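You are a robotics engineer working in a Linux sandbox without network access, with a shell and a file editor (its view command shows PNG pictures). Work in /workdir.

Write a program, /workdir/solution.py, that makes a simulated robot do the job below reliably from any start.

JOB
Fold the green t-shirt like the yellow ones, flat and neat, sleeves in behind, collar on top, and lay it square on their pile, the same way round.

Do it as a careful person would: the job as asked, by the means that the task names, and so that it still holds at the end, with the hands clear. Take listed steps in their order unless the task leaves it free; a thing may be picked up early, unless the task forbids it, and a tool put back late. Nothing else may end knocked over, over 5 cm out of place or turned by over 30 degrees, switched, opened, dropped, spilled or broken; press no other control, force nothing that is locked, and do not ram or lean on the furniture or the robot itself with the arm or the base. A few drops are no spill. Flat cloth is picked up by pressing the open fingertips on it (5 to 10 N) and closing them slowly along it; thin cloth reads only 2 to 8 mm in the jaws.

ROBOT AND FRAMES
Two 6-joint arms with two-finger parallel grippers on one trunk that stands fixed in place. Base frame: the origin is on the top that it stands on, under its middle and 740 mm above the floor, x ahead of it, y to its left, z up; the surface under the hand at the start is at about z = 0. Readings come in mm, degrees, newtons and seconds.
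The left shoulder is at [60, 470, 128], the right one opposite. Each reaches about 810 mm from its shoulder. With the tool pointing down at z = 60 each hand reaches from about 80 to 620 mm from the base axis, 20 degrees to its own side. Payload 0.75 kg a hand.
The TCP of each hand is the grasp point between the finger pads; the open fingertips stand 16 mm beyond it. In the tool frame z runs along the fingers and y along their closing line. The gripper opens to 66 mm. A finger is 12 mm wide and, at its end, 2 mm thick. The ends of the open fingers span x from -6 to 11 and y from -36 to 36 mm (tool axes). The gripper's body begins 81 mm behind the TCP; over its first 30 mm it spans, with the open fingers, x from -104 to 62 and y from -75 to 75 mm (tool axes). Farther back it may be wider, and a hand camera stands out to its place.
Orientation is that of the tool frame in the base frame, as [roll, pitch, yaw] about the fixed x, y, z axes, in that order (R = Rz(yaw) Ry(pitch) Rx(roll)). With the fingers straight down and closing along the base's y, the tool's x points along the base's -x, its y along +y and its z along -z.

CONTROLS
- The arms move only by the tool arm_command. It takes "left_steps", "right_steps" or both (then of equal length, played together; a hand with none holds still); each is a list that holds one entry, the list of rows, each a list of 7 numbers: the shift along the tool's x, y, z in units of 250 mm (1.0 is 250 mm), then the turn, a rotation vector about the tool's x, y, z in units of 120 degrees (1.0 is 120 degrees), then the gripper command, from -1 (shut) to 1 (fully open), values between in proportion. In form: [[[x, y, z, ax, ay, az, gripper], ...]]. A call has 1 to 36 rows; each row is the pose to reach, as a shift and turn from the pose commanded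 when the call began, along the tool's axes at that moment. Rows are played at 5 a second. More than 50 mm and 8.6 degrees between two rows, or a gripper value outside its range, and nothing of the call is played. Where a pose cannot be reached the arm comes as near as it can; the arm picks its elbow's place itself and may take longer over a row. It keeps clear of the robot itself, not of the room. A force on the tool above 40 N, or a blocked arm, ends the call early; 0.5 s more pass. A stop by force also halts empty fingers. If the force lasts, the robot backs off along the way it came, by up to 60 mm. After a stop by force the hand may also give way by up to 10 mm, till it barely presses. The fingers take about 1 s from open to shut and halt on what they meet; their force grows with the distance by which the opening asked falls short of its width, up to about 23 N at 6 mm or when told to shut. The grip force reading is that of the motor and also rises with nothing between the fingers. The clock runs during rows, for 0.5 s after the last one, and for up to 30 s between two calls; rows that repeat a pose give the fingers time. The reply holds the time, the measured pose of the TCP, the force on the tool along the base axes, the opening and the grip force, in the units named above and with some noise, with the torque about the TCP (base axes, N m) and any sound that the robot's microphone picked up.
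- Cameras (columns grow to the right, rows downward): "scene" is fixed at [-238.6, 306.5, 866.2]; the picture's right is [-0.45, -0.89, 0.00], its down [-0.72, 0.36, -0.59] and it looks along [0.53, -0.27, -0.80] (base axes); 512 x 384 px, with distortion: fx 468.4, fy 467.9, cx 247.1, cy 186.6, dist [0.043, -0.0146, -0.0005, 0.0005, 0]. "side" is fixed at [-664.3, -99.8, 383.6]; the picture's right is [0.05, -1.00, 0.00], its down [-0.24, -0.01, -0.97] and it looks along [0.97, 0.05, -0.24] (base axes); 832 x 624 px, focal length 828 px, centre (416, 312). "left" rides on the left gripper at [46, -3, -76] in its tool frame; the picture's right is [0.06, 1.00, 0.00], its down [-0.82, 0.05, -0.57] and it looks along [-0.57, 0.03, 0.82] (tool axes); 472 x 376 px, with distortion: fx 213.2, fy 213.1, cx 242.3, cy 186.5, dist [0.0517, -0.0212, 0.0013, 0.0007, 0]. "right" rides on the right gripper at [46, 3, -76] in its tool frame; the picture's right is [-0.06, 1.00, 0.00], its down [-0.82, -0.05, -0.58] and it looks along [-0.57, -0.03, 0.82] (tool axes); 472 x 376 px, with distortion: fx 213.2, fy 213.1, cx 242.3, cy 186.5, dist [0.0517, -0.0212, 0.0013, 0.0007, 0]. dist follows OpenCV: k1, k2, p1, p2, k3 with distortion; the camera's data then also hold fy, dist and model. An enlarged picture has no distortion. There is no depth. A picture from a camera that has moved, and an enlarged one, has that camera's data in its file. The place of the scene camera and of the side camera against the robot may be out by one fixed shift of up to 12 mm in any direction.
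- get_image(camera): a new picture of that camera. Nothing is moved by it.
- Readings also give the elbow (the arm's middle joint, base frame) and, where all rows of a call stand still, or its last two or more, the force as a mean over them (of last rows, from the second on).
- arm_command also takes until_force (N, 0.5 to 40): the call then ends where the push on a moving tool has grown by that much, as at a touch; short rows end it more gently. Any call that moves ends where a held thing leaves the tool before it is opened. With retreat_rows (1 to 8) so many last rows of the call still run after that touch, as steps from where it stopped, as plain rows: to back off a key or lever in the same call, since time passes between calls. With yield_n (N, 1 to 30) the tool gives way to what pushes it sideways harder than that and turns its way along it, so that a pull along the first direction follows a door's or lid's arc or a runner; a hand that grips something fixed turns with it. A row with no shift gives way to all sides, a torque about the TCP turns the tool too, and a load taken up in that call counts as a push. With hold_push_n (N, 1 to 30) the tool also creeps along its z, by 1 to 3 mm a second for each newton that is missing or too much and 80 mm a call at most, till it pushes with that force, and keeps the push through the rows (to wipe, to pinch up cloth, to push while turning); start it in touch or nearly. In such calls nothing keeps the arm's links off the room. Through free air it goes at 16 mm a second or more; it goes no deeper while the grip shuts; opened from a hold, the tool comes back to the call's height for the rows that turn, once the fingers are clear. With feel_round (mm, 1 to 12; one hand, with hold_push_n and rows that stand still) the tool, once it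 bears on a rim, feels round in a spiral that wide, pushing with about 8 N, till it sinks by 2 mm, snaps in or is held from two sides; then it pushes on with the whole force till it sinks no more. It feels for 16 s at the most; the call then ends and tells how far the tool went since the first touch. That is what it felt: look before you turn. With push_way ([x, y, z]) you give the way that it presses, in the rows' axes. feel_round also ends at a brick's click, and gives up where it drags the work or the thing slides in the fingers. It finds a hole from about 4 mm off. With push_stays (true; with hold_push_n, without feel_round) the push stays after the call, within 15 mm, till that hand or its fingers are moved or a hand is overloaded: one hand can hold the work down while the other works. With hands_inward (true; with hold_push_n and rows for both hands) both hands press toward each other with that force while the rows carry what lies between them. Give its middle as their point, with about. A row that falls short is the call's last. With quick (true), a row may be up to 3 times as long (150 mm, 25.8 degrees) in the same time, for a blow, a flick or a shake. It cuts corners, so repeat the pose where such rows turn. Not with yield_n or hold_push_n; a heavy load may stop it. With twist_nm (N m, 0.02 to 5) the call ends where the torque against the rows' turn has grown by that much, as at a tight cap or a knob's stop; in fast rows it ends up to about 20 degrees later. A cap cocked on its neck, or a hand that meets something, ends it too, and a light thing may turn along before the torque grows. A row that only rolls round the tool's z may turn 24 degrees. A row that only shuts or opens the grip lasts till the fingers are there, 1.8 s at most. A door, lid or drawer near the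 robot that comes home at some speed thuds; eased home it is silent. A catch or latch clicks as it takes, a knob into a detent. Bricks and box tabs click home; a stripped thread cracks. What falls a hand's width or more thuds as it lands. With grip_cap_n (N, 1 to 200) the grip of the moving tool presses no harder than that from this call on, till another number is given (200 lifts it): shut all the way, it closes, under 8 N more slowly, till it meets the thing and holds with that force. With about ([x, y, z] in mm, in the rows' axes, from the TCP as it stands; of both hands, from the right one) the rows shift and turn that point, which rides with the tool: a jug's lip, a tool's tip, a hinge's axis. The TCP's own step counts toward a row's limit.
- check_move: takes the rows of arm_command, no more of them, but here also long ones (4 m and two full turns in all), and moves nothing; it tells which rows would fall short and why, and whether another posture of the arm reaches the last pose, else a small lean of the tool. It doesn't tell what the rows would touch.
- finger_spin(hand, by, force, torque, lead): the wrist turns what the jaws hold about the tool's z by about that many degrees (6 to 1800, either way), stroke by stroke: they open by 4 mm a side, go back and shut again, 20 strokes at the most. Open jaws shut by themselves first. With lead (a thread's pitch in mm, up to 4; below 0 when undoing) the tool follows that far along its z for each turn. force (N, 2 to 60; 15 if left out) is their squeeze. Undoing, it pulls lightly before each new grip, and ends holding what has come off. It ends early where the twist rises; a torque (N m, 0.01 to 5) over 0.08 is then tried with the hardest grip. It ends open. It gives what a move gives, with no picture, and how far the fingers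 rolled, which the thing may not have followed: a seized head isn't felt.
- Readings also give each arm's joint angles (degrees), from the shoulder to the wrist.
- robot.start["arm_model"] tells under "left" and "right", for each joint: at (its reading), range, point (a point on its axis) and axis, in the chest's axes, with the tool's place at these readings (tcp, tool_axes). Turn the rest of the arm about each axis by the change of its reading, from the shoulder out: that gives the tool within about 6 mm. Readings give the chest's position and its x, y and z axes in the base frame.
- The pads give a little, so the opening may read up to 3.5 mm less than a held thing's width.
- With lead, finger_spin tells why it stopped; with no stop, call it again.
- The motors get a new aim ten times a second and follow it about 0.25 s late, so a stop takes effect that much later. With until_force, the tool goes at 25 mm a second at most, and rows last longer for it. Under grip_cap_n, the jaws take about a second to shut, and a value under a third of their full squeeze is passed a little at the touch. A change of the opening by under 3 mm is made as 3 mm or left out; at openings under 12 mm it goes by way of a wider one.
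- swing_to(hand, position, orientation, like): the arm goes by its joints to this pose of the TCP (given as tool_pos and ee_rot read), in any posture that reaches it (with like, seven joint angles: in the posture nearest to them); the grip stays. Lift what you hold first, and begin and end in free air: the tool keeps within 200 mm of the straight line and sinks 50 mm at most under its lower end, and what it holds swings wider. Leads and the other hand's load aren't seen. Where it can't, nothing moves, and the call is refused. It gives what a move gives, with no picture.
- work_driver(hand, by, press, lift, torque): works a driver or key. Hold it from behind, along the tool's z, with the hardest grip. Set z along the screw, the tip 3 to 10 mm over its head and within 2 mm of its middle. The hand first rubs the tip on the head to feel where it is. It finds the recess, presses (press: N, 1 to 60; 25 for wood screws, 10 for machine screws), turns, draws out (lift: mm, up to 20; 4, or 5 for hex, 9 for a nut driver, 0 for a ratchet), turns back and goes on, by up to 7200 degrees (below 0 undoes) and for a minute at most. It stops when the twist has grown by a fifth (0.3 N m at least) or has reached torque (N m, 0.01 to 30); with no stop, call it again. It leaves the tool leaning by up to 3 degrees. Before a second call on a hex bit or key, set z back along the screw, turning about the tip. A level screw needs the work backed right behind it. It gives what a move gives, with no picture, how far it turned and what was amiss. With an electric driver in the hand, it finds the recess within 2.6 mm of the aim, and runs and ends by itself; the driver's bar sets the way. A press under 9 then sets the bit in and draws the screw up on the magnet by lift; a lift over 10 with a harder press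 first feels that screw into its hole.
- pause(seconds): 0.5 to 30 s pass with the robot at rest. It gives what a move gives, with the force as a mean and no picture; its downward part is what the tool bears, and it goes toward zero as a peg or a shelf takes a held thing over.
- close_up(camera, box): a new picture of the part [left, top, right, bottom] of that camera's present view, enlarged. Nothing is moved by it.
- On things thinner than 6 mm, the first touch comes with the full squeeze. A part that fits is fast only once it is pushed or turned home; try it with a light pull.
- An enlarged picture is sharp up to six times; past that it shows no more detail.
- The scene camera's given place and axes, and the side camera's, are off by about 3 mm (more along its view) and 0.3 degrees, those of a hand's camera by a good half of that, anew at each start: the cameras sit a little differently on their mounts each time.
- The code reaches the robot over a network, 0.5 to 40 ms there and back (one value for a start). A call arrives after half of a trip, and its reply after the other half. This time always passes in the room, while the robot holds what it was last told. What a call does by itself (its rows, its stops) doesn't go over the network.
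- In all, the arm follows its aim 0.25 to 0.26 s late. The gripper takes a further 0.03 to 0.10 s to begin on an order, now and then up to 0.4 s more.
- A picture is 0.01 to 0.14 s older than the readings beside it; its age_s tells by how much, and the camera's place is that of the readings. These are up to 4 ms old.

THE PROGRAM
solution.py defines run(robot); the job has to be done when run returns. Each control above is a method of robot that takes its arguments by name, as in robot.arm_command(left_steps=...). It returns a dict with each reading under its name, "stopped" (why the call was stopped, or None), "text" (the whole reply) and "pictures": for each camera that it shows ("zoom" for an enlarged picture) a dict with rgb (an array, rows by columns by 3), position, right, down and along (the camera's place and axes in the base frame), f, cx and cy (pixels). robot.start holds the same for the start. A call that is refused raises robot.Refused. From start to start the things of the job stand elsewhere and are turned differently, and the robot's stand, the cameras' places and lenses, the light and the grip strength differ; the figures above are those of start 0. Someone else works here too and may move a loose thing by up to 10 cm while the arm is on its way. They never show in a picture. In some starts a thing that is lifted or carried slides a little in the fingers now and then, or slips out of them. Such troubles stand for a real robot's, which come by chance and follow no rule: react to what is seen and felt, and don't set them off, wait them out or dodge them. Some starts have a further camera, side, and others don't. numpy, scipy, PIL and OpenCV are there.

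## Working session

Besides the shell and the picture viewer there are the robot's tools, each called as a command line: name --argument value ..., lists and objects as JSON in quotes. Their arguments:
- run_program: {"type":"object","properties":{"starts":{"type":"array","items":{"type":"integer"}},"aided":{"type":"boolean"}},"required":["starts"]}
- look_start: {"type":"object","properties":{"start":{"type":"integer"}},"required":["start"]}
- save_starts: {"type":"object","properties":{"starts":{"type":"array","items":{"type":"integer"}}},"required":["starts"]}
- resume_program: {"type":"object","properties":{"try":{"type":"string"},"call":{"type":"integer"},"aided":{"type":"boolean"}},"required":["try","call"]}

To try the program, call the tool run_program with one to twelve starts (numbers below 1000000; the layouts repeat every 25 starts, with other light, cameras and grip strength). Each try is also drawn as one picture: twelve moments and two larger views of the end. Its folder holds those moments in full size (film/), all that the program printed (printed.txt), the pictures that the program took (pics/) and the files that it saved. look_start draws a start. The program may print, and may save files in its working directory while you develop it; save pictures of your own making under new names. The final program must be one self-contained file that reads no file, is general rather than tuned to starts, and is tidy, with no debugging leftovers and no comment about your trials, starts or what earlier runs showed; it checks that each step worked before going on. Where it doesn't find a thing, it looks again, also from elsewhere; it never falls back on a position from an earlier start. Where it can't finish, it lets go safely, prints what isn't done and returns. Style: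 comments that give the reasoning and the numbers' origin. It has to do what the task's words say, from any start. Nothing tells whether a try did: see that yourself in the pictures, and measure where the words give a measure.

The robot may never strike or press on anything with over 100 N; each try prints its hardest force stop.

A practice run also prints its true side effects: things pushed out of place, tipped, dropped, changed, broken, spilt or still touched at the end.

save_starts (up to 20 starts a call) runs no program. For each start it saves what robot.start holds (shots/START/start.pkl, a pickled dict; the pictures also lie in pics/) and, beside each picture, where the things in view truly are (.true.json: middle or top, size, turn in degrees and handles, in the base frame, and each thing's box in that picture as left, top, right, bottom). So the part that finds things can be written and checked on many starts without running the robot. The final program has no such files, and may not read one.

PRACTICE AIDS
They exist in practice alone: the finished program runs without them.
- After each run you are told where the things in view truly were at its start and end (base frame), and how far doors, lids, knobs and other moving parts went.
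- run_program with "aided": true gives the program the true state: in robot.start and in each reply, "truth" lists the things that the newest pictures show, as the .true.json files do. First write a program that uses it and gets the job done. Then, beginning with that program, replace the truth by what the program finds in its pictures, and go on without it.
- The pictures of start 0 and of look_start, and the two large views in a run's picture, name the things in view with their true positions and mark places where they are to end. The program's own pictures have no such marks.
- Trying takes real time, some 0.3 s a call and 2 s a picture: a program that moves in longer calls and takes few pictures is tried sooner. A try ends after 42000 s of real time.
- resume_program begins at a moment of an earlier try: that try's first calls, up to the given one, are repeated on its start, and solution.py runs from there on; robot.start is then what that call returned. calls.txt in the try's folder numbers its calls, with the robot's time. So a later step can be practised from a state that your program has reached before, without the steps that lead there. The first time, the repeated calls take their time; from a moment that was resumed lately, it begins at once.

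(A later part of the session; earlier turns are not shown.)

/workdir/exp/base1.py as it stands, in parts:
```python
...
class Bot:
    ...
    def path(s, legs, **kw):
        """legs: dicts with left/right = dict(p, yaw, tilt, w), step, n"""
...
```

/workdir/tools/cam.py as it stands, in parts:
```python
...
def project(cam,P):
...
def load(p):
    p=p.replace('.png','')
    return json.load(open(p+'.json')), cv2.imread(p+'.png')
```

View /workdir/view/a.png

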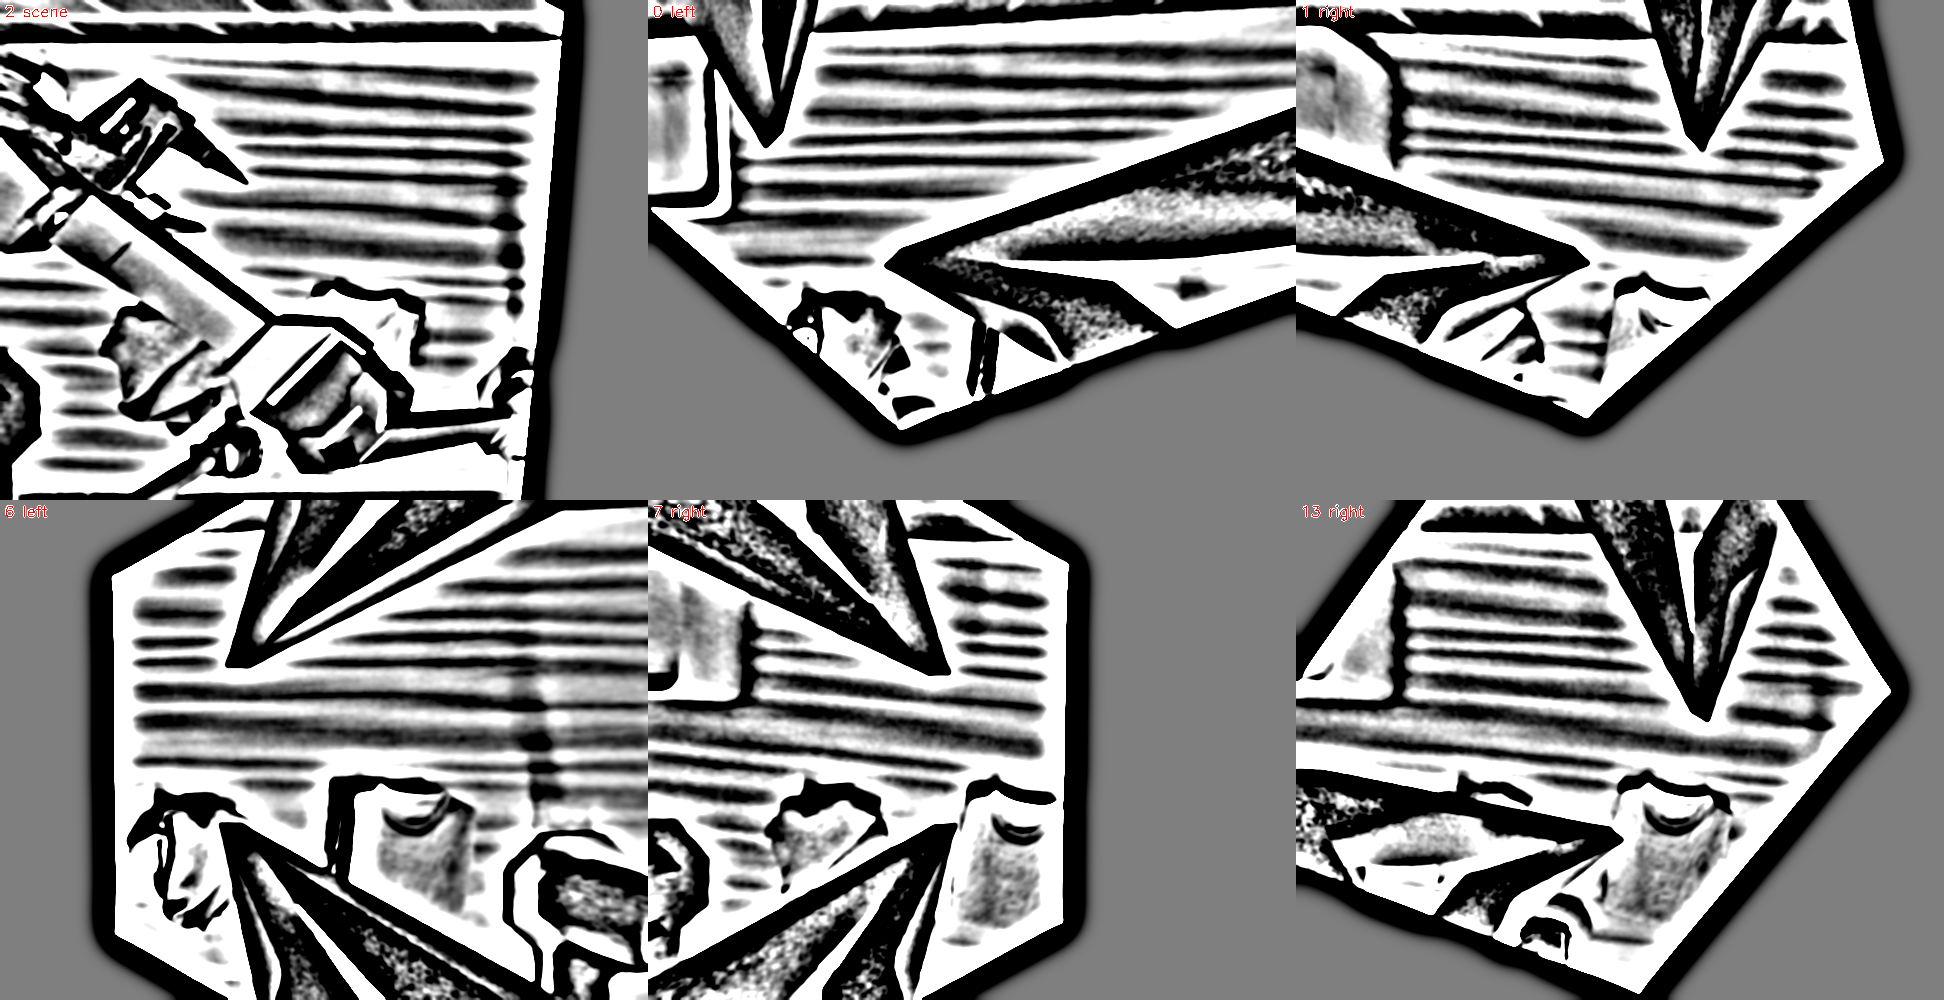

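```bash
cd /workdir; cat > tools/sfm.py <<'E'
import sys,pickle; sys.path.insert(0,'/workdir/tools')
from cam import *
from scipy.spatial.transform import Rotation as Rot
from scipy.optimize import least_squares
np.set_printoptions(precision=1,suppress=True,linewidth=200)
def rays(cam,uv):
    K=np.array([[cam['f'],0,cam['cx']],[0,cam.get('fy',cam['f']),cam['cy']],[0,0,1.]])
    d=cam.get('dist'); n=cv2.undistortPoints(np.asarray(uv,np.float64).reshape(-1,1,2),K,None if d is None else np.array(d,float)).reshape(-1,2)
    v=n[:,:1]*cam['right']+n[:,1:]*cam['down']+cam['along']; return v/np.linalg.norm(v,axis=1,keepdims=True)
def feats(cam,plane,xw,fm):
    res=2.0
    if plane=='wall':
        a=np.arange(900,-1000,-res);b=np.arange(700,-10,-res);B,A=np.meshgrid(b,a,indexing='ij');P=np.stack([np.full(A.shape,xw),A,B],-1)
    else:
        a=np.arange(800,-750,-res);b=np.arange(xw+20,-250,-res);B,A=np.meshgrid(b,a,indexing='ij');P=np.stack([B,A,np.full(A.shape,15)],-1)
    uv=project(cam,P).astype(np.float32)
    g=cv2.cvtColor(cam['rgb'],cv2.COLOR_RGB2GRAY).astype(np.float32)
    if plane!='wall': g=0.5*g+0.7*cam['rgb'][...,2]
    g=np.clip(np.log(g+10)*70-140,0,255).astype(np.uint8)
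    im=cv2.remap(g,uv[...,0],uv[...,1],cv2.INTER_CUBIC,borderMode=cv2.BORDER_REPLICATE); m=cv2.remap(fm,uv[...,0],uv[...,1],cv2.INTER_NEAREST)
    m=cv2.erode(m,np.ones((9,9),np.uint8))
    k,d=cv2.SIFT_create(contrastThreshold=0.008).detectAndCompute(im,m)
    if not k: return np.zeros((0,3)),np.zeros((0,3)),np.zeros((0,128),np.float32)
    pt=np.array([x.pt for x in k]); q=cv2.remap(uv,pt[:,:1].astype(np.float32),pt[:,1:].astype(np.float32),cv2.INTER_LINEAR)[:,0]
    return rays(cam,q),P[pt[:,1].astype(int),pt[:,0].astype(int)],d
def study(s,xw):
    log=pickle.load(open(f'/workdir/runs/005_start{s}/log.pkl','rb'))
    V=[(c,p,l) for c,p,l in log[:35] if c in('left','right')]+[x for x in log if x[0] in('scene','side')][-2:]
    FM={}
    for h in('left','right'):
        med=np.percentile([p['rgb'].max(-1) for c,p,l in V if c==h],80,axis=0)
        FM[h]=cv2.erode(((med>85)*255).astype(np.uint8),np.ones((7,7),np.uint8))
    F=[[feats(p,pl,xw,FM.get(c,np.full(p['rgb'].shape[:2],255,np.uint8))) for pl in('wall','table')] for c,p,l in V]
    M=[]
    for i in range(len(V)):
        for j in range(i):
            for k in range(2):
                (ra,pa,da),(rb,pb,db)=F[i][k],F[j][k]
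                if len(ra)<3 or len(rb)<3: continue
                D=np.sqrt(np.maximum((da**2).sum(1)[:,None]+(db**2).sum(1)[None]-2*da@db.T,0)); D[np.linalg.norm(pa[:,None]-pb[None],axis=2)>110]=1e3
                o=np.argsort(D,1); n=np.arange(len(ra)); ok=(D[n,o[:,0]]<0.7*D[n,o[:,1]])&(D[n,o[:,0]]<220)&(D.argmin(0)[o[:,0]]==n)
                for a in n[ok]: M.append((i,j,k,*ra[a],*rb[o[a,0]]))
    return V,np.array(M)
if __name__=='__main__':
    for s,xw in((0,590),(1,700),(2,700),(5,660),(8,690),(19,710)):
        V,M=study(s,xw); pickle.dump(([(c,{k:v for k,v in p.items() if k!='rgb'},l) for c,p,l in V],M),open(f'/tmp/m{s}.pkl','wb'))
        print(s,len(M),(M[:,2]==0).sum(),np.bincount(M[:,:2].astype(int).ravel()))
E
time python3 tools/sfm.py
```

```text
0 1871 400 [242 250 160 183 249 197 130 122 232 280 140 149  87  68  43  67 250 208 177  63  55  66  17  21 160 126]
1 2101 373 [334 193 214 124 354 113 186  79 206 154 250 108 246  52 108  48 409 105 295  38  73  12  12  13 240 236]
2 2619 349 [376 318 277 223 340 242 251 206 285 273 237 190 211  64 100  52 371 181 286  85  89  72  24  33 307 145]
5 1827 325 [221 226 144 171 225 170 104 125 195 183 160 146 101  61  45  95 236 152 193  76  70  68  15  11 297 164]
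8 2923 580 [320 377 230 298 357 310 247 226 262 324 204 205 176 100  99 151 396 283 318 129  86  71  14  48 346 269]
19 2168 409 [338 305 190 174 322 155 187 172 286 161 194 142 147  97 101 103 321  95 253  42  55  29   4   9 277 177]
real	1m21.028s
user	1m52.848s
sys	0m3.852s
```

```bash
cd /workdir; ls; ls exp tools runs; wc -l exp/*.py tools/*.py
```

```text
exp
pics
runs
shots
solution.py
start0
tools
view
exp:
base0.py
base1.py
kin.py
layouts.py

runs:
002_start1
004_start1
005_start0
005_start1
005_start19
005_start2
005_start5
005_start8
006_start12
006_start14
006_start15
006_start18
006_start19
006_start21
006_start22
006_start23
006_start25
006_start5
006_start8
006_start9

tools:
cam.py
dry.py
montage.py
sfm.py
shots.py
   56 exp/base0.py
   96 exp/base1.py
   19 exp/kin.py
    1 exp/layouts.py
   31 tools/cam.py
   30 tools/dry.py
   17 tools/montage.py
   47 tools/sfm.py
   13 tools/shots.py
  310 total
```

```bash
cd /workdir; cat exp/kin.py exp/base1.py; cat tools/cam.py; cat tools/sfm.py
```

```text
SH = {'left': np.array([60., 470., 128.]), 'right': np.array([60., -470., 128.])}
def ik(h, p, R):
    """joint angles (base, shoulder, elbow, forearm roll, wrist pitch, wrist roll) or None"""
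    M = R.as_matrix(); w = np.asarray(p, float) - 200 * M[:, 2] - SH[h]
    r = np.hypot(w[0], w[1]); d = np.hypot(r, w[2]); a, b = 305.9, 300.
    if d > a + b - 0.5 or d < 60: return None
    az = np.arctan2(w[1], w[0])
    up = np.arctan2(r, w[2]) - np.arccos((a * a + d * d - b * b) / (2 * a * d))
    bend = np.pi - np.arccos((a * a + b * b - d * d) / (2 * a * b))
    F = Rot.from_euler('ZY', [az, up + bend]).as_matrix()
    e = Rot.from_matrix(F.T @ M).as_euler('ZYZ', degrees=True)
    if abs(e[0]) > 100 and e[1] < 60: e = np.array([e[0] - 180 * np.sign(e[0]), -e[1], (e[2] + 360) % 360 - 180])
    return np.array([np.degrees(az), np.degrees(up) - 11.3, np.degrees(bend) + 11.3, e[0], e[1], e[2]])
def margin(h, p, R):
    q = ik(h, p, R)
    if q is None: return -99
    return min(q[1] + 104, 70 - q[1], q[2] - 22, 178 - q[2], 175 - abs(q[3]), 126 - q[4], q[4] + 105, 175 - abs(q[5]))
def azim(h, p):
    return np.degrees(np.arctan2(p[1] - SH[h][1], p[0] - SH[h][0]))
import numpy as np, cv2, time, json, pickle, os
from scipy.spatial.transform import Rotation as Rot
np.set_printoptions(precision=1, suppress=True, linewidth=200)
LOG = open('log.txt', 'w')
def log(*a):
    print(*a, file=LOG, flush=True)
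HANDS = ('left', 'right')
def down(yaw=0.0):
    return Rot.from_euler('z', yaw, degrees=True) * Rot.from_euler('xyz', [180, 0, 180], degrees=True)
def orient(h, p, yaw, tilt):
    a = np.radians(azim(h, p))
    return Rot.from_rotvec(np.radians(tilt) * np.array([np.sin(a), -np.cos(a), 0])) * down(yaw)
def least_tilt(h, p, yaw, start=0):
    for t in np.arange(start, 112, 2.):
        if margin(h, p, orient(h, p, yaw, t)) > 3: return t
    log('UNREACHABLE', h, p, yaw); return 90
def near_yaw(h, p, yaw):
    a = azim(h, p)
    return a + (yaw - a + 90) % 180 - 90

class Bot:
    def __init__(s, robot):
        s.r = robot; s.last = robot.start; s.truth = robot.start.get('truth'); s.shots = []
        s.cmd = {h: s.meas(h) for h in HANDS}
        s.w = {h: 66. if s.last[h + '_gripper_width'] > 15 else 0. for h in HANDS}
        s.yaw = {h: 0. for h in HANDS}; s.tilt = {h: 0. for h in HANDS}
    def meas(s, h):
        return np.array(s.last[h + '_tool_pos'], float), Rot.from_euler('xyz', s.last[h + '_ee_rot'], degrees=True)
    def row(s, h, p, R, w):
        p0, R0 = s.cmd[h]
        return list(R0.inv().apply(p - p0) / 250) + list(np.degrees((R0.inv() * R).as_rotvec()) / 120) + [float(np.clip(w / 33 - 1, -1, 1))]
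    def play(s, paths, **kw):
        n = len(next(iter(paths.values())))
        for i in range(0, n, 36):
            a = {h + '_steps': [[s.row(h, *w) for w in P[i:i + 36]]] for h, P in paths.items()}
            t = time.time(); t0 = s.last['time']
            s.last = s.r.arm_command(**a, **kw)
            for h, P in paths.items():
                w = P[i:i + 36][-1]
                s.cmd[h] = (np.array(w[0], float), w[1]); s.w[h] = w[2]
                if s.last['stopped']: s.cmd[h] = s.meas(h)
            log('t=%.1f rows %d dt %.1f real %.0f' % (s.last['time'], len(P[i:i+36]), s.last['time'] - t0, time.time() - t), s.last['stopped'] or '')
            for h in paths:
                log('   ', h[0], 'cmd', np.round(s.cmd[h][0]), 'at', s.last[h + '_tool_pos'], 'F', s.last[h + '_ft_force'], 'w', s.last[h + '_gripper_width'], s.last[h + '_grip_force'], 'tilt %.0f yaw %.0f' % (s.tilt[h], s.yaw[h]))
            if s.last['stopped']: log(s.last['text'][:300]); break
        return s.last
    def path(s, legs, **kw):
        """legs: dicts with left/right = dict(p, yaw, tilt, w), step, n"""
        hs = [h for h in HANDS if any(h in l for l in legs)]
        st = {h: (s.cmd[h][0], s.yaw[h], s.tilt[h], s.w[h]) for h in hs}
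        paths = {h: [] for h in hs}
        for l in legs:
            en = {}
            for h in hs:
                t = l.get(h, {}); p0, y0, t0, w0 = st[h]
                p = np.array(t.get('p', p0), float); yaw = t.get('yaw', y0)
                tilt = least_tilt(h, p, yaw, t.get('tilt', 0)) if ('p' in t or 'tilt' in t) else t0
                en[h] = (p, yaw, tilt, t.get('w', w0))
            N = max([l.get('n', 1)] + [int(np.ceil(np.linalg.norm(en[h][0] - st[h][0]) / l.get('step', 45))) for h in hs])
            while True:
                seg = {}; ok = True
                for h in hs:
                    prev = paths[h][-1][1] if paths[h] else s.cmd[h][1]; seg[h] = []
                    for k in range(1, N + 1):
                        p, yaw, tilt, w = [a + (b - a) * k / N for a, b in zip(st[h], en[h])]
                        R = orient(h, p, yaw, tilt)
                        ok &= np.degrees((prev.inv() * R).magnitude()) < 8.4 or N > 40; prev = R
                        seg[h].append((p, R, w))
                if ok: break
                N += 1
            for h in hs: paths[h] += seg[h]
            st = en
        for h in hs: s.yaw[h], s.tilt[h] = st[h][1], st[h][2]
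        return s.play(paths, **kw)
    def go(s, **l):
        return s.path([l])
    def look(s, tag, cams=('scene', 'side')):
        tr = None
        for c in cams:
            if c not in s.r.start['pictures'] and c == 'side': continue
            r = s.r.get_image(camera=c)
            for t in r.get('truth') or []:
                if 'green' in t['name']: s.g = tr = t
            s.shots.append((tag, c, r['pictures'][c], {k: v for k, v in s.last.items() if k not in ('pictures', 'text', 'truth')}, r.get('truth')))
        pickle.dump(s.shots, open('shots.pkl', 'wb'))
        log('LOOK', tag, tr and (np.array(tr['own_corners']).astype(int).tolist(), tr['neck'], tr['lies_open'], tr['top_z']))
    def pinch(s, T, w=66, zc=8, rows=3):
        s.path([{h: dict(p=[*p[:2], 70], yaw=near_yaw(h, p, y), w=w) for h, (p, y) in T.items()},
                dict(step=20, **{h: dict(p=[*p[:2], 25]) for h, (p, y) in T.items()}),
                dict(step=9, **{h: dict(p=[*p[:2], zc]) for h, (p, y) in T.items()})])
        s.look('pressed', list(T))
        s.go(n=rows, **{h: dict(w=0) for h in T})
        s.look('closed', list(T))
    def survey(s, tag):
        s.go(left=dict(p=[330, 150, 330], yaw=-60, w=66), right=dict(p=[380, -230, 330], yaw=60, w=66))
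        s.look(tag, ('scene', 'side', 'left', 'right'))
import numpy as np, cv2, json
def project(cam,P):
    P=np.asarray(P,float); d=P-np.asarray(cam['position'],float)
    z=d@np.asarray(cam['along'],float)
    zz=np.where(z>1,z,1)
    x=d@np.asarray(cam['right'],float)/zz; y=d@np.asarray(cam['down'],float)/zz
    ok=z>1
    if cam.get('dist') is not None:
        k1,k2,p1,p2,k3=cam['dist']; r2=x*x+y*y; ok=ok&(r2<2.6); g=1+k1*r2+k2*r2*r2+k3*r2**3
        x,y=x*g+2*p1*x*y+p2*(r2+2*x*x), y*g+p1*(r2+2*y*y)+2*p2*x*y
    u=cam['f']*x+cam['cx']; v=cam.get('fy',cam['f'])*y+cam['cy']
    return np.stack([np.where(ok,u,-1e4),np.where(ok,v,-1e4)],-1)
def ortho(cam,img,z=0,xr=(-250,750),yr=(-750,800),res=2):
    xs=np.arange(xr[1],xr[0],-res); ys=np.arange(yr[1],yr[0],-res)
    X,Y=np.meshgrid(xs,ys,indexing='ij')
    uv=project(cam,np.stack([X,Y,np.full(X.shape,z)],-1)).astype(np.float32)
    return cv2.remap(img,uv[...,0],uv[...,1],cv2.INTER_LINEAR)
def grid(im,xr=(-250,750),yr=(-750,800),res=2,step=100):
    im=im.copy()
    for x in range(-1000,1000,step):
        r=int((xr[1]-x)/res)
        if 0<=r<im.shape[0]:
            im[r,::4]=255; cv2.putText(im,str(x),(2,r-2),0,0.35,(255,255,255),1)
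    for y in range(-1000,1000,step):
        c=int((yr[1]-y)/res)
        if 0<=c<im.shape[1]:
            im[::4,c]=255; cv2.putText(im,str(y),(c+2,10),0,0.35,(255,255,255),1)
    return im
def load(p):
    p=p.replace('.png','')
    return json.load(open(p+'.json')), cv2.imread(p+'.png')
import sys,pickle; sys.path.insert(0,'/workdir/tools')
from cam import *
from scipy.spatial.transform import Rotation as Rot
from scipy.optimize import least_squares
np.set_printoptions(precision=1,suppress=True,linewidth=200)
def rays(cam,uv):
    K=np.array([[cam['f'],0,cam['cx']],[0,cam.get('fy',cam['f']),cam['cy']],[0,0,1.]])
    d=cam.get('dist'); n=cv2.undistortPoints(np.asarray(uv,np.float64).reshape(-1,1,2),K,None if d is None else np.array(d,float)).reshape(-1,2)
    v=n[:,:1]*cam['right']+n[:,1:]*cam['down']+cam['along']; return v/np.linalg.norm(v,axis=1,keepdims=True)
def feats(cam,plane,xw,fm):
    res=2.0
    if plane=='wall':
        a=np.arange(900,-1000,-res);b=np.arange(700,-10,-res);B,A=np.meshgrid(b,a,indexing='ij');P=np.stack([np.full(A.shape,xw),A,B],-1)
    else:
        a=np.arange(800,-750,-res);b=np.arange(xw+20,-250,-res);B,A=np.meshgrid(b,a,indexing='ij');P=np.stack([B,A,np.full(A.shape,15)],-1)
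    uv=project(cam,P).astype(np.float32)
    g=cv2.cvtColor(cam['rgb'],cv2.COLOR_RGB2GRAY).astype(np.float32)
    if plane!='wall': g=0.5*g+0.7*cam['rgb'][...,2]
    g=np.clip(np.log(g+10)*70-140,0,255).astype(np.uint8)
    im=cv2.remap(g,uv[...,0],uv[...,1],cv2.INTER_CUBIC,borderMode=cv2.BORDER_REPLICATE); m=cv2.remap(fm,uv[...,0],uv[...,1],cv2.INTER_NEAREST)
    m=cv2.erode(m,np.ones((9,9),np.uint8))
    k,d=cv2.SIFT_create(contrastThreshold=0.008).detectAndCompute(im,m)
    if not k: return np.zeros((0,3)),np.zeros((0,3)),np.zeros((0,128),np.float32)
    pt=np.array([x.pt for x in k]); q=cv2.remap(uv,pt[:,:1].astype(np.float32),pt[:,1:].astype(np.float32),cv2.INTER_LINEAR)[:,0]
    return rays(cam,q),P[pt[:,1].astype(int),pt[:,0].astype(int)],d
def study(s,xw):
    log=pickle.load(open(f'/workdir/runs/005_start{s}/log.pkl','rb'))
    V=[(c,p,l) for c,p,l in log[:35] if c in('left','right')]+[x for x in log if x[0] in('scene','side')][-2:]
    FM={}
    for h in('left','right'):
        med=np.percentile([p['rgb'].max(-1) for c,p,l in V if c==h],80,axis=0)
        FM[h]=cv2.erode(((med>85)*255).astype(np.uint8),np.ones((7,7),np.uint8))
    F=[[feats(p,pl,xw,FM.get(c,np.full(p['rgb'].shape[:2],255,np.uint8))) for pl in('wall','table')] for c,p,l in V]
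    M=[]
    for i in range(len(V)):
        for j in range(i):
            for k in range(2):
                (ra,pa,da),(rb,pb,db)=F[i][k],F[j][k]
                if len(ra)<3 or len(rb)<3: continue
                D=np.sqrt(np.maximum((da**2).sum(1)[:,None]+(db**2).sum(1)[None]-2*da@db.T,0)); D[np.linalg.norm(pa[:,None]-pb[None],axis=2)>110]=1e3
                o=np.argsort(D,1); n=np.arange(len(ra)); ok=(D[n,o[:,0]]<0.7*D[n,o[:,1]])&(D[n,o[:,0]]<220)&(D.argmin(0)[o[:,0]]==n)
                for a in n[ok]: M.append((i,j,k,*ra[a],*rb[o[a,0]]))
    return V,np.array(M)
if __name__=='__main__':
    for s,xw in((0,590),(1,700),(2,700),(5,660),(8,690),(19,710)):
        V,M=study(s,xw); pickle.dump(([(c,{k:v for k,v in p.items() if k!='rgb'},l) for c,p,l in V],M),open(f'/tmp/m{s}.pkl','wb'))
        print(s,len(M),(M[:,2]==0).sum(),np.bincount(M[:,:2].astype(int).ravel()))
```

View /workdir/start0/pics/000_scene.png

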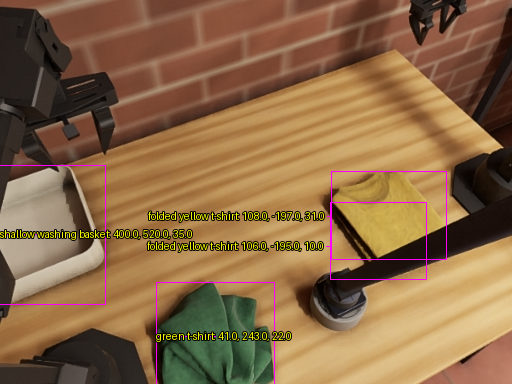

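```bash
cd /workdir; ls /tmp/m*.pkl; ls runs/006_start21 runs/006_start21/film | head -50; cat runs/006_start21/log.txt | head -80; python3 - <<'E'
import pickle,numpy as np
np.set_printoptions(precision=2,suppress=True,linewidth=200)
V,M=pickle.load(open('/tmp/m0.pkl','rb'))
for c,p,l in V:
    print(c,np.array(p['position']),l.get(c+'_tool_pos'),l.get(c+'_ee_rot'),l.get(c+'_joint angles'))
print(V[0][2].keys())
E
```

```text
/tmp/m0.pkl
/tmp/m1.pkl
/tmp/m19.pkl
/tmp/m2.pkl
/tmp/m5.pkl
/tmp/m8.pkl
runs/006_start21:
calls.txt
film
film.png
log.txt
pics
printed.txt
shots.pkl
solution.py

runs/006_start21/film:
00_0s.png
01_6s.png
02_15s.png
03_15s.png
04_15s.png
05_19s.png
06_24s.png
07_28s.png
08_33s.png
09_33s.png
10_33s.png
11_34s.png
21 ('hem', 66, 8, 3)
t=4.2 rows 18 dt 4.2 real 11 
    l cmd [ -6. 135. 180.] at [-1.6, 138.1, 173.8] F [2.1, 7.0, -2.4] w 65.9 0.1 tilt 0 yaw -147
    r cmd [ 380. -330.  250.] at [378.2, -331.6, 250.5] F [-6.2, -2.6, -4.3] w 65.9 0.0 tilt 0 yaw 50
t=6.3 rows 8 dt 2.1 real 55 
    l cmd [ -6. 135.   8.] at [-3.7, 129.7, 19.2] F [0.2, 2.9, 24.8] w 65.3 0.1 tilt 0 yaw -147
LOOK pressed ([[116, 147, 2], [76, 194, 2], [137, 236, 1], [-21, 122, 3]], [39.0, 229.0, 2.0], 0.22, 63.0)
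t=9.6 rows 3 dt 3.3 real 275 
    l cmd [ -6. 135.   8.] at [-3.2, 126.5, 19.0] F [0.9, -5.3, 23.7] w 10.9 31.1 tilt 0 yaw -147
LOOK closed ([[114, 146, 1], [76, 194, 2], [137, 236, 1], [-23, 127, 5]], [37.0, 225.0, 2.0], 0.21, 62.0)
t=15.2 rows 25 dt 5.6 real 369 
    l cmd [370.   0. 600.] at [366.9, -7.0, 593.3] F [-4.0, 8.1, -8.8] w 9.9 28.1 tilt 100 yaw -57
LOOK hang ([[387, 19, 419], [360, 18, 335], [401, -70, 273], [376, -13, 614]], [457.0, -62.0, 384.0], 0.11, 622.0)
hang dists [197.9 281.2 346.6   0. ]
t=19.1 rows 15 dt 3.9 real 166 
    l cmd [380. 270. 330.] at [377.6, 268.1, 326.3] F [-2.8, 1.7, -5.9] w 9.9 27.3 tilt 30 yaw -45
    r cmd [380. -60. 180.] at [382.0, -63.5, 178.1] F [-8.3, -9.3, -4.0] w 65.9 0.1 tilt 0 yaw 90
LOOK tail ([[330, 362, 198], [293, 377, 115], [348, 295, 1], [388, 249, 323]], [361.0, 310.0, 99.0], 0.11, 333.0)
UNREACHABLE right [293. 395.  70.] 90.0
UNREACHABLE right [293. 395.  25.] 90.0
UNREACHABLE right [293. 395.   8.] 90.0
t=21.6 rows 16 dt 2.5 real 99 
    r cmd [293. 395.   8.] at [320.0, 268.4, 88.9] F [0.2, 0.0, 0.9] w 65.9 0.1 tilt 90 yaw 90
LOOK pressed ([[327, 349, 193], [285, 362, 111], [345, 295, 1], [389, 250, 324]], [358.0, 313.0, 101.0], 0.1, 334.0)
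t=23.6 rows 3 dt 2.0 real 78 
    r cmd [293. 395.   8.] at [318.3, 269.4, 85.4] F [-0.4, -0.6, 0.2] w 1.6 33.2 tilt 90 yaw 90
LOOK closed ([[328, 350, 194], [284, 367, 113], [345, 295, 1], [389, 250, 324]], [359.0, 311.0, 100.0], 0.11, 334.0)
UNREACHABLE right [293. 395. 120.] 90.0
t=24.3 rows 14 dt 0.7 real 27 
    l cmd [330. 155. 400.] at [378.0, 270.0, 328.3] F [-2.8, 1.6, -4.0] w 9.9 27.8 tilt 12 yaw -90
    r cmd [330.  14. 400.] at [318.5, 269.4, 87.5] F [-2.7, -7.5, -0.2] w 1.6 33.3 tilt 40 yaw 90
t=25.0 rows 1 dt 0.7 real 24 
    l cmd [330. 175. 400.] at [371.4, 278.7, 317.0] F [5.1, -3.5, 0.6] w 9.9 27.8 tilt 10 yaw -90
    r cmd [330.  -6. 400.] at [317.8, 253.3, 70.2] F [5.7, 14.3, 0.2] w 1.6 32.9 tilt 38 yaw 90
stretch 181.1725448901439 lag 155.8
t=25.7 rows 1 dt 0.7 real 26 
    l cmd [330. 185. 400.] at [363.4, 286.4, 313.2] F [5.0, -2.7, 3.6] w 9.9 27.6 tilt 10 yaw -90
    r cmd [330. -16. 400.] at [317.3, 241.2, 52.9] F [1.6, 6.4, -2.2] w 1.6 33.0 tilt 36 yaw 90
stretch 201.1725448901439 lag 156.0
t=26.5 rows 1 dt 0.8 real 28 
    l cmd [330. 195. 400.] at [357.7, 293.6, 312.0] F [4.6, -3.8, 2.3] w 9.9 28.7 tilt 8 yaw -90
    r cmd [330. -26. 400.] at [318.3, 233.6, 51.3] F [4.7, 15.5, -1.4] w 1.6 32.8 tilt 34 yaw 90
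stretch 221.1725448901439 lag 161.2
t=27.2 rows 1 dt 0.7 real 26 
    l cmd [330. 205. 400.] at [350.4, 301.3, 307.1] F [4.8, -3.5, 3.4] w 9.9 28.4 tilt 8 yaw -90
    r cmd [330. -36. 400.] at [319.0, 223.8, 48.3] F [6.0, 14.9, -0.2] w 1.6 33.1 tilt 32 yaw 90
stretch 241.1725448901439 lag 163.7
t=27.9 rows 1 dt 0.7 real 23 
    l cmd [330. 215. 400.] at [345.1, 307.2, 304.1] F [5.3, -4.3, 1.4] w 9.9 27.6 tilt 6 yaw -90
    r cmd [330. -46. 400.] at [319.7, 216.3, 47.0] F [5.2, 13.2, -0.7] w 1.6 33.1 tilt 30 yaw 90
stretch 261.1725448901439 lag 170.3
LOOK stretched ([[302, 378, 165], [258, 386, 77], [339, 292, 1], [355, 287, 300]], [334.0, 314.0, 79.0], 0.13, 311.0)
t=29.6 rows 18 dt 1.7 real 48 
    l cmd [510. 127.  30.] at [321.9, 170.7, 316.6] F [-2.0, 0.6, 0.8] w 9.9 27.4 tilt 0 yaw -90
    r cmd [510.  41.  30.] at [205.9, 294.6, 89.8] F [-0.8, -11.7, 3.3] w 1.6 32.9 tilt 26 yaw 90
t=31.7 rows 4 dt 2.1 real 49 
    l cmd [510. 137. 150.] at [283.7, 204.8, 408.5] F [0.0, 1.0, -4.7] w 49.9 0.0 tilt 2 yaw -90
    r cmd [510.  31. 150.] at [214.4, 212.0, 139.9] F [1.5, 9.4, -1.5] w 49.6 0.0 tilt 32 yaw 90
t=33.4 rows 8 dt 1.7 real 13 
    l cmd [330. 150. 330.] at [179.5, 176.1, 496.4] F [-0.8, 7.7, -12.6] w 58.2 0.1 tilt 0 yaw -60
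    r cmd [ 380. -230.  330.] at [163.2, 6.2, 137.6] F [1.4, 7.6, -1.0] w 59.5 0.0 tilt 0 yaw 60
LOOK laid1 ([[282, 310, 6], [237, 335, 2], [215, 316, 1], [325, 160, 6]], [288.0, 296.0, 10.0], 0.19, 104.0)
too close
left [297.9 225.9 400.2] [328.6, 200.3, 320.6] [179.9, -5.0, 135.3] [45.1, 11.6, 0.0, 56.9, 0.0, 116.5, 0.4]
right [ 297.6 -224.4  402.2] [328.2, -200.6, 321.5] [-179.4, -5.0, -135.7] [45.4, 11.6, 0.0, 56.8, -0.6, 116.7, 0.8]
left [379.9 196.8 376.8] [417.5, 169.0, 301.3] [-180.0, 0.0, 139.9] [40.1, 31.1, 0.0, 29.7, -0.1, 119.4, 0.0]
right [ 381.1 -196.7  379.4] [418.6, -170.4, 302.8] [-179.4, -0.2, -140.1] [40.2, 31.9, 0.0, 27.9, -0.7, 120.5, -0.2]
left [336.9 214.  366.9] [336.9, 168.8, 290.3] [-179.0, -1.2, 87.7] [47.5, 13.1, 0.0, 60.8, -0.2, 107.7, -45.0]
right [ 335.1 -210.7  368. ] [334.8, -166.9, 290.4] [179.3, -1.7, -87.8] [48.2, 13.3, 0.0, 60.5, -0.8, 107.9, -44.3]
left [287.2 165.4 367.5] [332.6, 167.5, 291.1] [178.7, -1.1, 176.9] [48.0, 12.9, 0.0, 61.0, -0.1, 107.8, 44.9]
right [ 287.8 -163.3  365.5] [333.0, -165.8, 288.9] [-178.4, -0.5, -176.7] [48.5, 13.0, 0.0, 61.3, -0.8, 107.3, 44.9]
left [238.6 212.4 376.2] [255.8, 194.1, 290.9] [179.8, -15.8, 125.6] [54.7, 7.8, 0.0, 69.5, -0.2, 118.5, 0.2]
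right [ 237.4 -210.9  377.7] [253.7, -193.6, 291.4] [-179.2, -15.9, -125.8] [55.2, 7.8, 0.0, 69.5, -0.5, 118.7, 0.7]
left [341.3 183.5 276.8] [375.2, 153.1, 200.7] [179.9, -0.8, 134.7] [45.2, 18.1, 0.0, 70.8, -0.1, 91.9, -0.2]
right [ 345.7 -178.8  279.7] [379.8, -149.5, 202.7] [-179.2, -0.8, -134.7] [45.4, 19.3, 0.0, 68.5, -0.8, 93.0, 0.0]
left [318.2  50.2 269.8] [352.0, 2.1, 203.1] [179.9, 9.6, 122.1] [58.1, 36.2, 0.0, 41.2, -0.1, 93.0, 0.1]
right [ 309.9 -406.1  275.2] [354.3, -398.9, 198.1] [-179.8, -0.7, -166.5] [13.7, -9.8, 0.0, 106.7, -0.2, 83.9, 0.2]
left [343.5  -5.7 189.5] [352.3, -79.4, 141.4] [160.4, 21.4, 74.6] [62.2, 36.7, 0.0, 56.4, -0.6, 58.2, -39.3]
right [ 413.3 -433.2  228.3] [444.5, -400.0, 151.9] [179.9, -0.2, -130.0] [10.4, 7.6, 0.0, 95.1, -0.1, 77.5, -39.6]
left [288.7 391.2 367.2] [301.9, 345.9, 291.2] [-179.5, 0.0, 103.4] [26.9, -15.2, 0.0, 94.1, 0.3, 101.5, -49.7]
right [ 309.8 -146.9  268.2] [348.1, -103.7, 200.5] [-179.6, 9.5, -127.9] [52.0, 14.6, 0.0, 76.5, -0.4, 79.4, -0.1]
left [248.1 374.8 374.9] [253.8, 328.6, 299.0] [-179.5, -0.2, 93.9] [36.0, -20.7, 0.0, 97.4, 0.1, 103.9, -50.1]
right [343.2 -27.8 194.8] [353.5, 45.3, 145.5] [-159.6, 21.1, -75.5] [60.7, 29.4, 0.0, 68.3, -1.4, 53.4, -39.5]
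left [388.1 199.1 176.8] [395.8, 154.1, 100.9] [-179.7, -0.4, 96.6] [43.3, 23.3, 0.0, 82.0, -0.1, 75.3, -40.2]
right [ 396.9 -193.9  162.5] [404.1, -149.5, 84.8] [179.8, -1.4, -96.8] [43.3, 26.5, 0.0, 80.1, -0.8, 74.7, -39.7]
left [411.  177.9 108.1] [418.9, 132.4, 32.5] [-179.7, -0.4, 96.6] [43.3, 33.8, 0.0, 78.2, 0.0, 68.6, -40.2]
right [ 411.3 -243.7  106.8] [425.0, -199.3, 30.9] [-179.3, -0.1, -102.9] [36.8, 26.5, 0.0, 91.2, -0.7, 61.9, -40.1]
scene [-238.6  306.5  866.2] None None None
side [-664.3  -99.8  383.6] None None None
dict_keys(['stopped', 'time', 'left_tool_pos', 'left_ee_rot', 'left_ft_force', 'left_ft_torque', 'left_gripper_width', 'left_grip_force', 'left_joint angles', 'left_elbow', 'right_tool_pos', 'right_ee_rot', 'right_ft_force', 'right_ft_torque', 'right_gripper_width', 'right_grip_force', 'right_joint angles', 'right_elbow', "left joints allow a turn about the tool's z of", "right joints allow a turn about the tool's z of", 'chest position', 'chest axes'])
```

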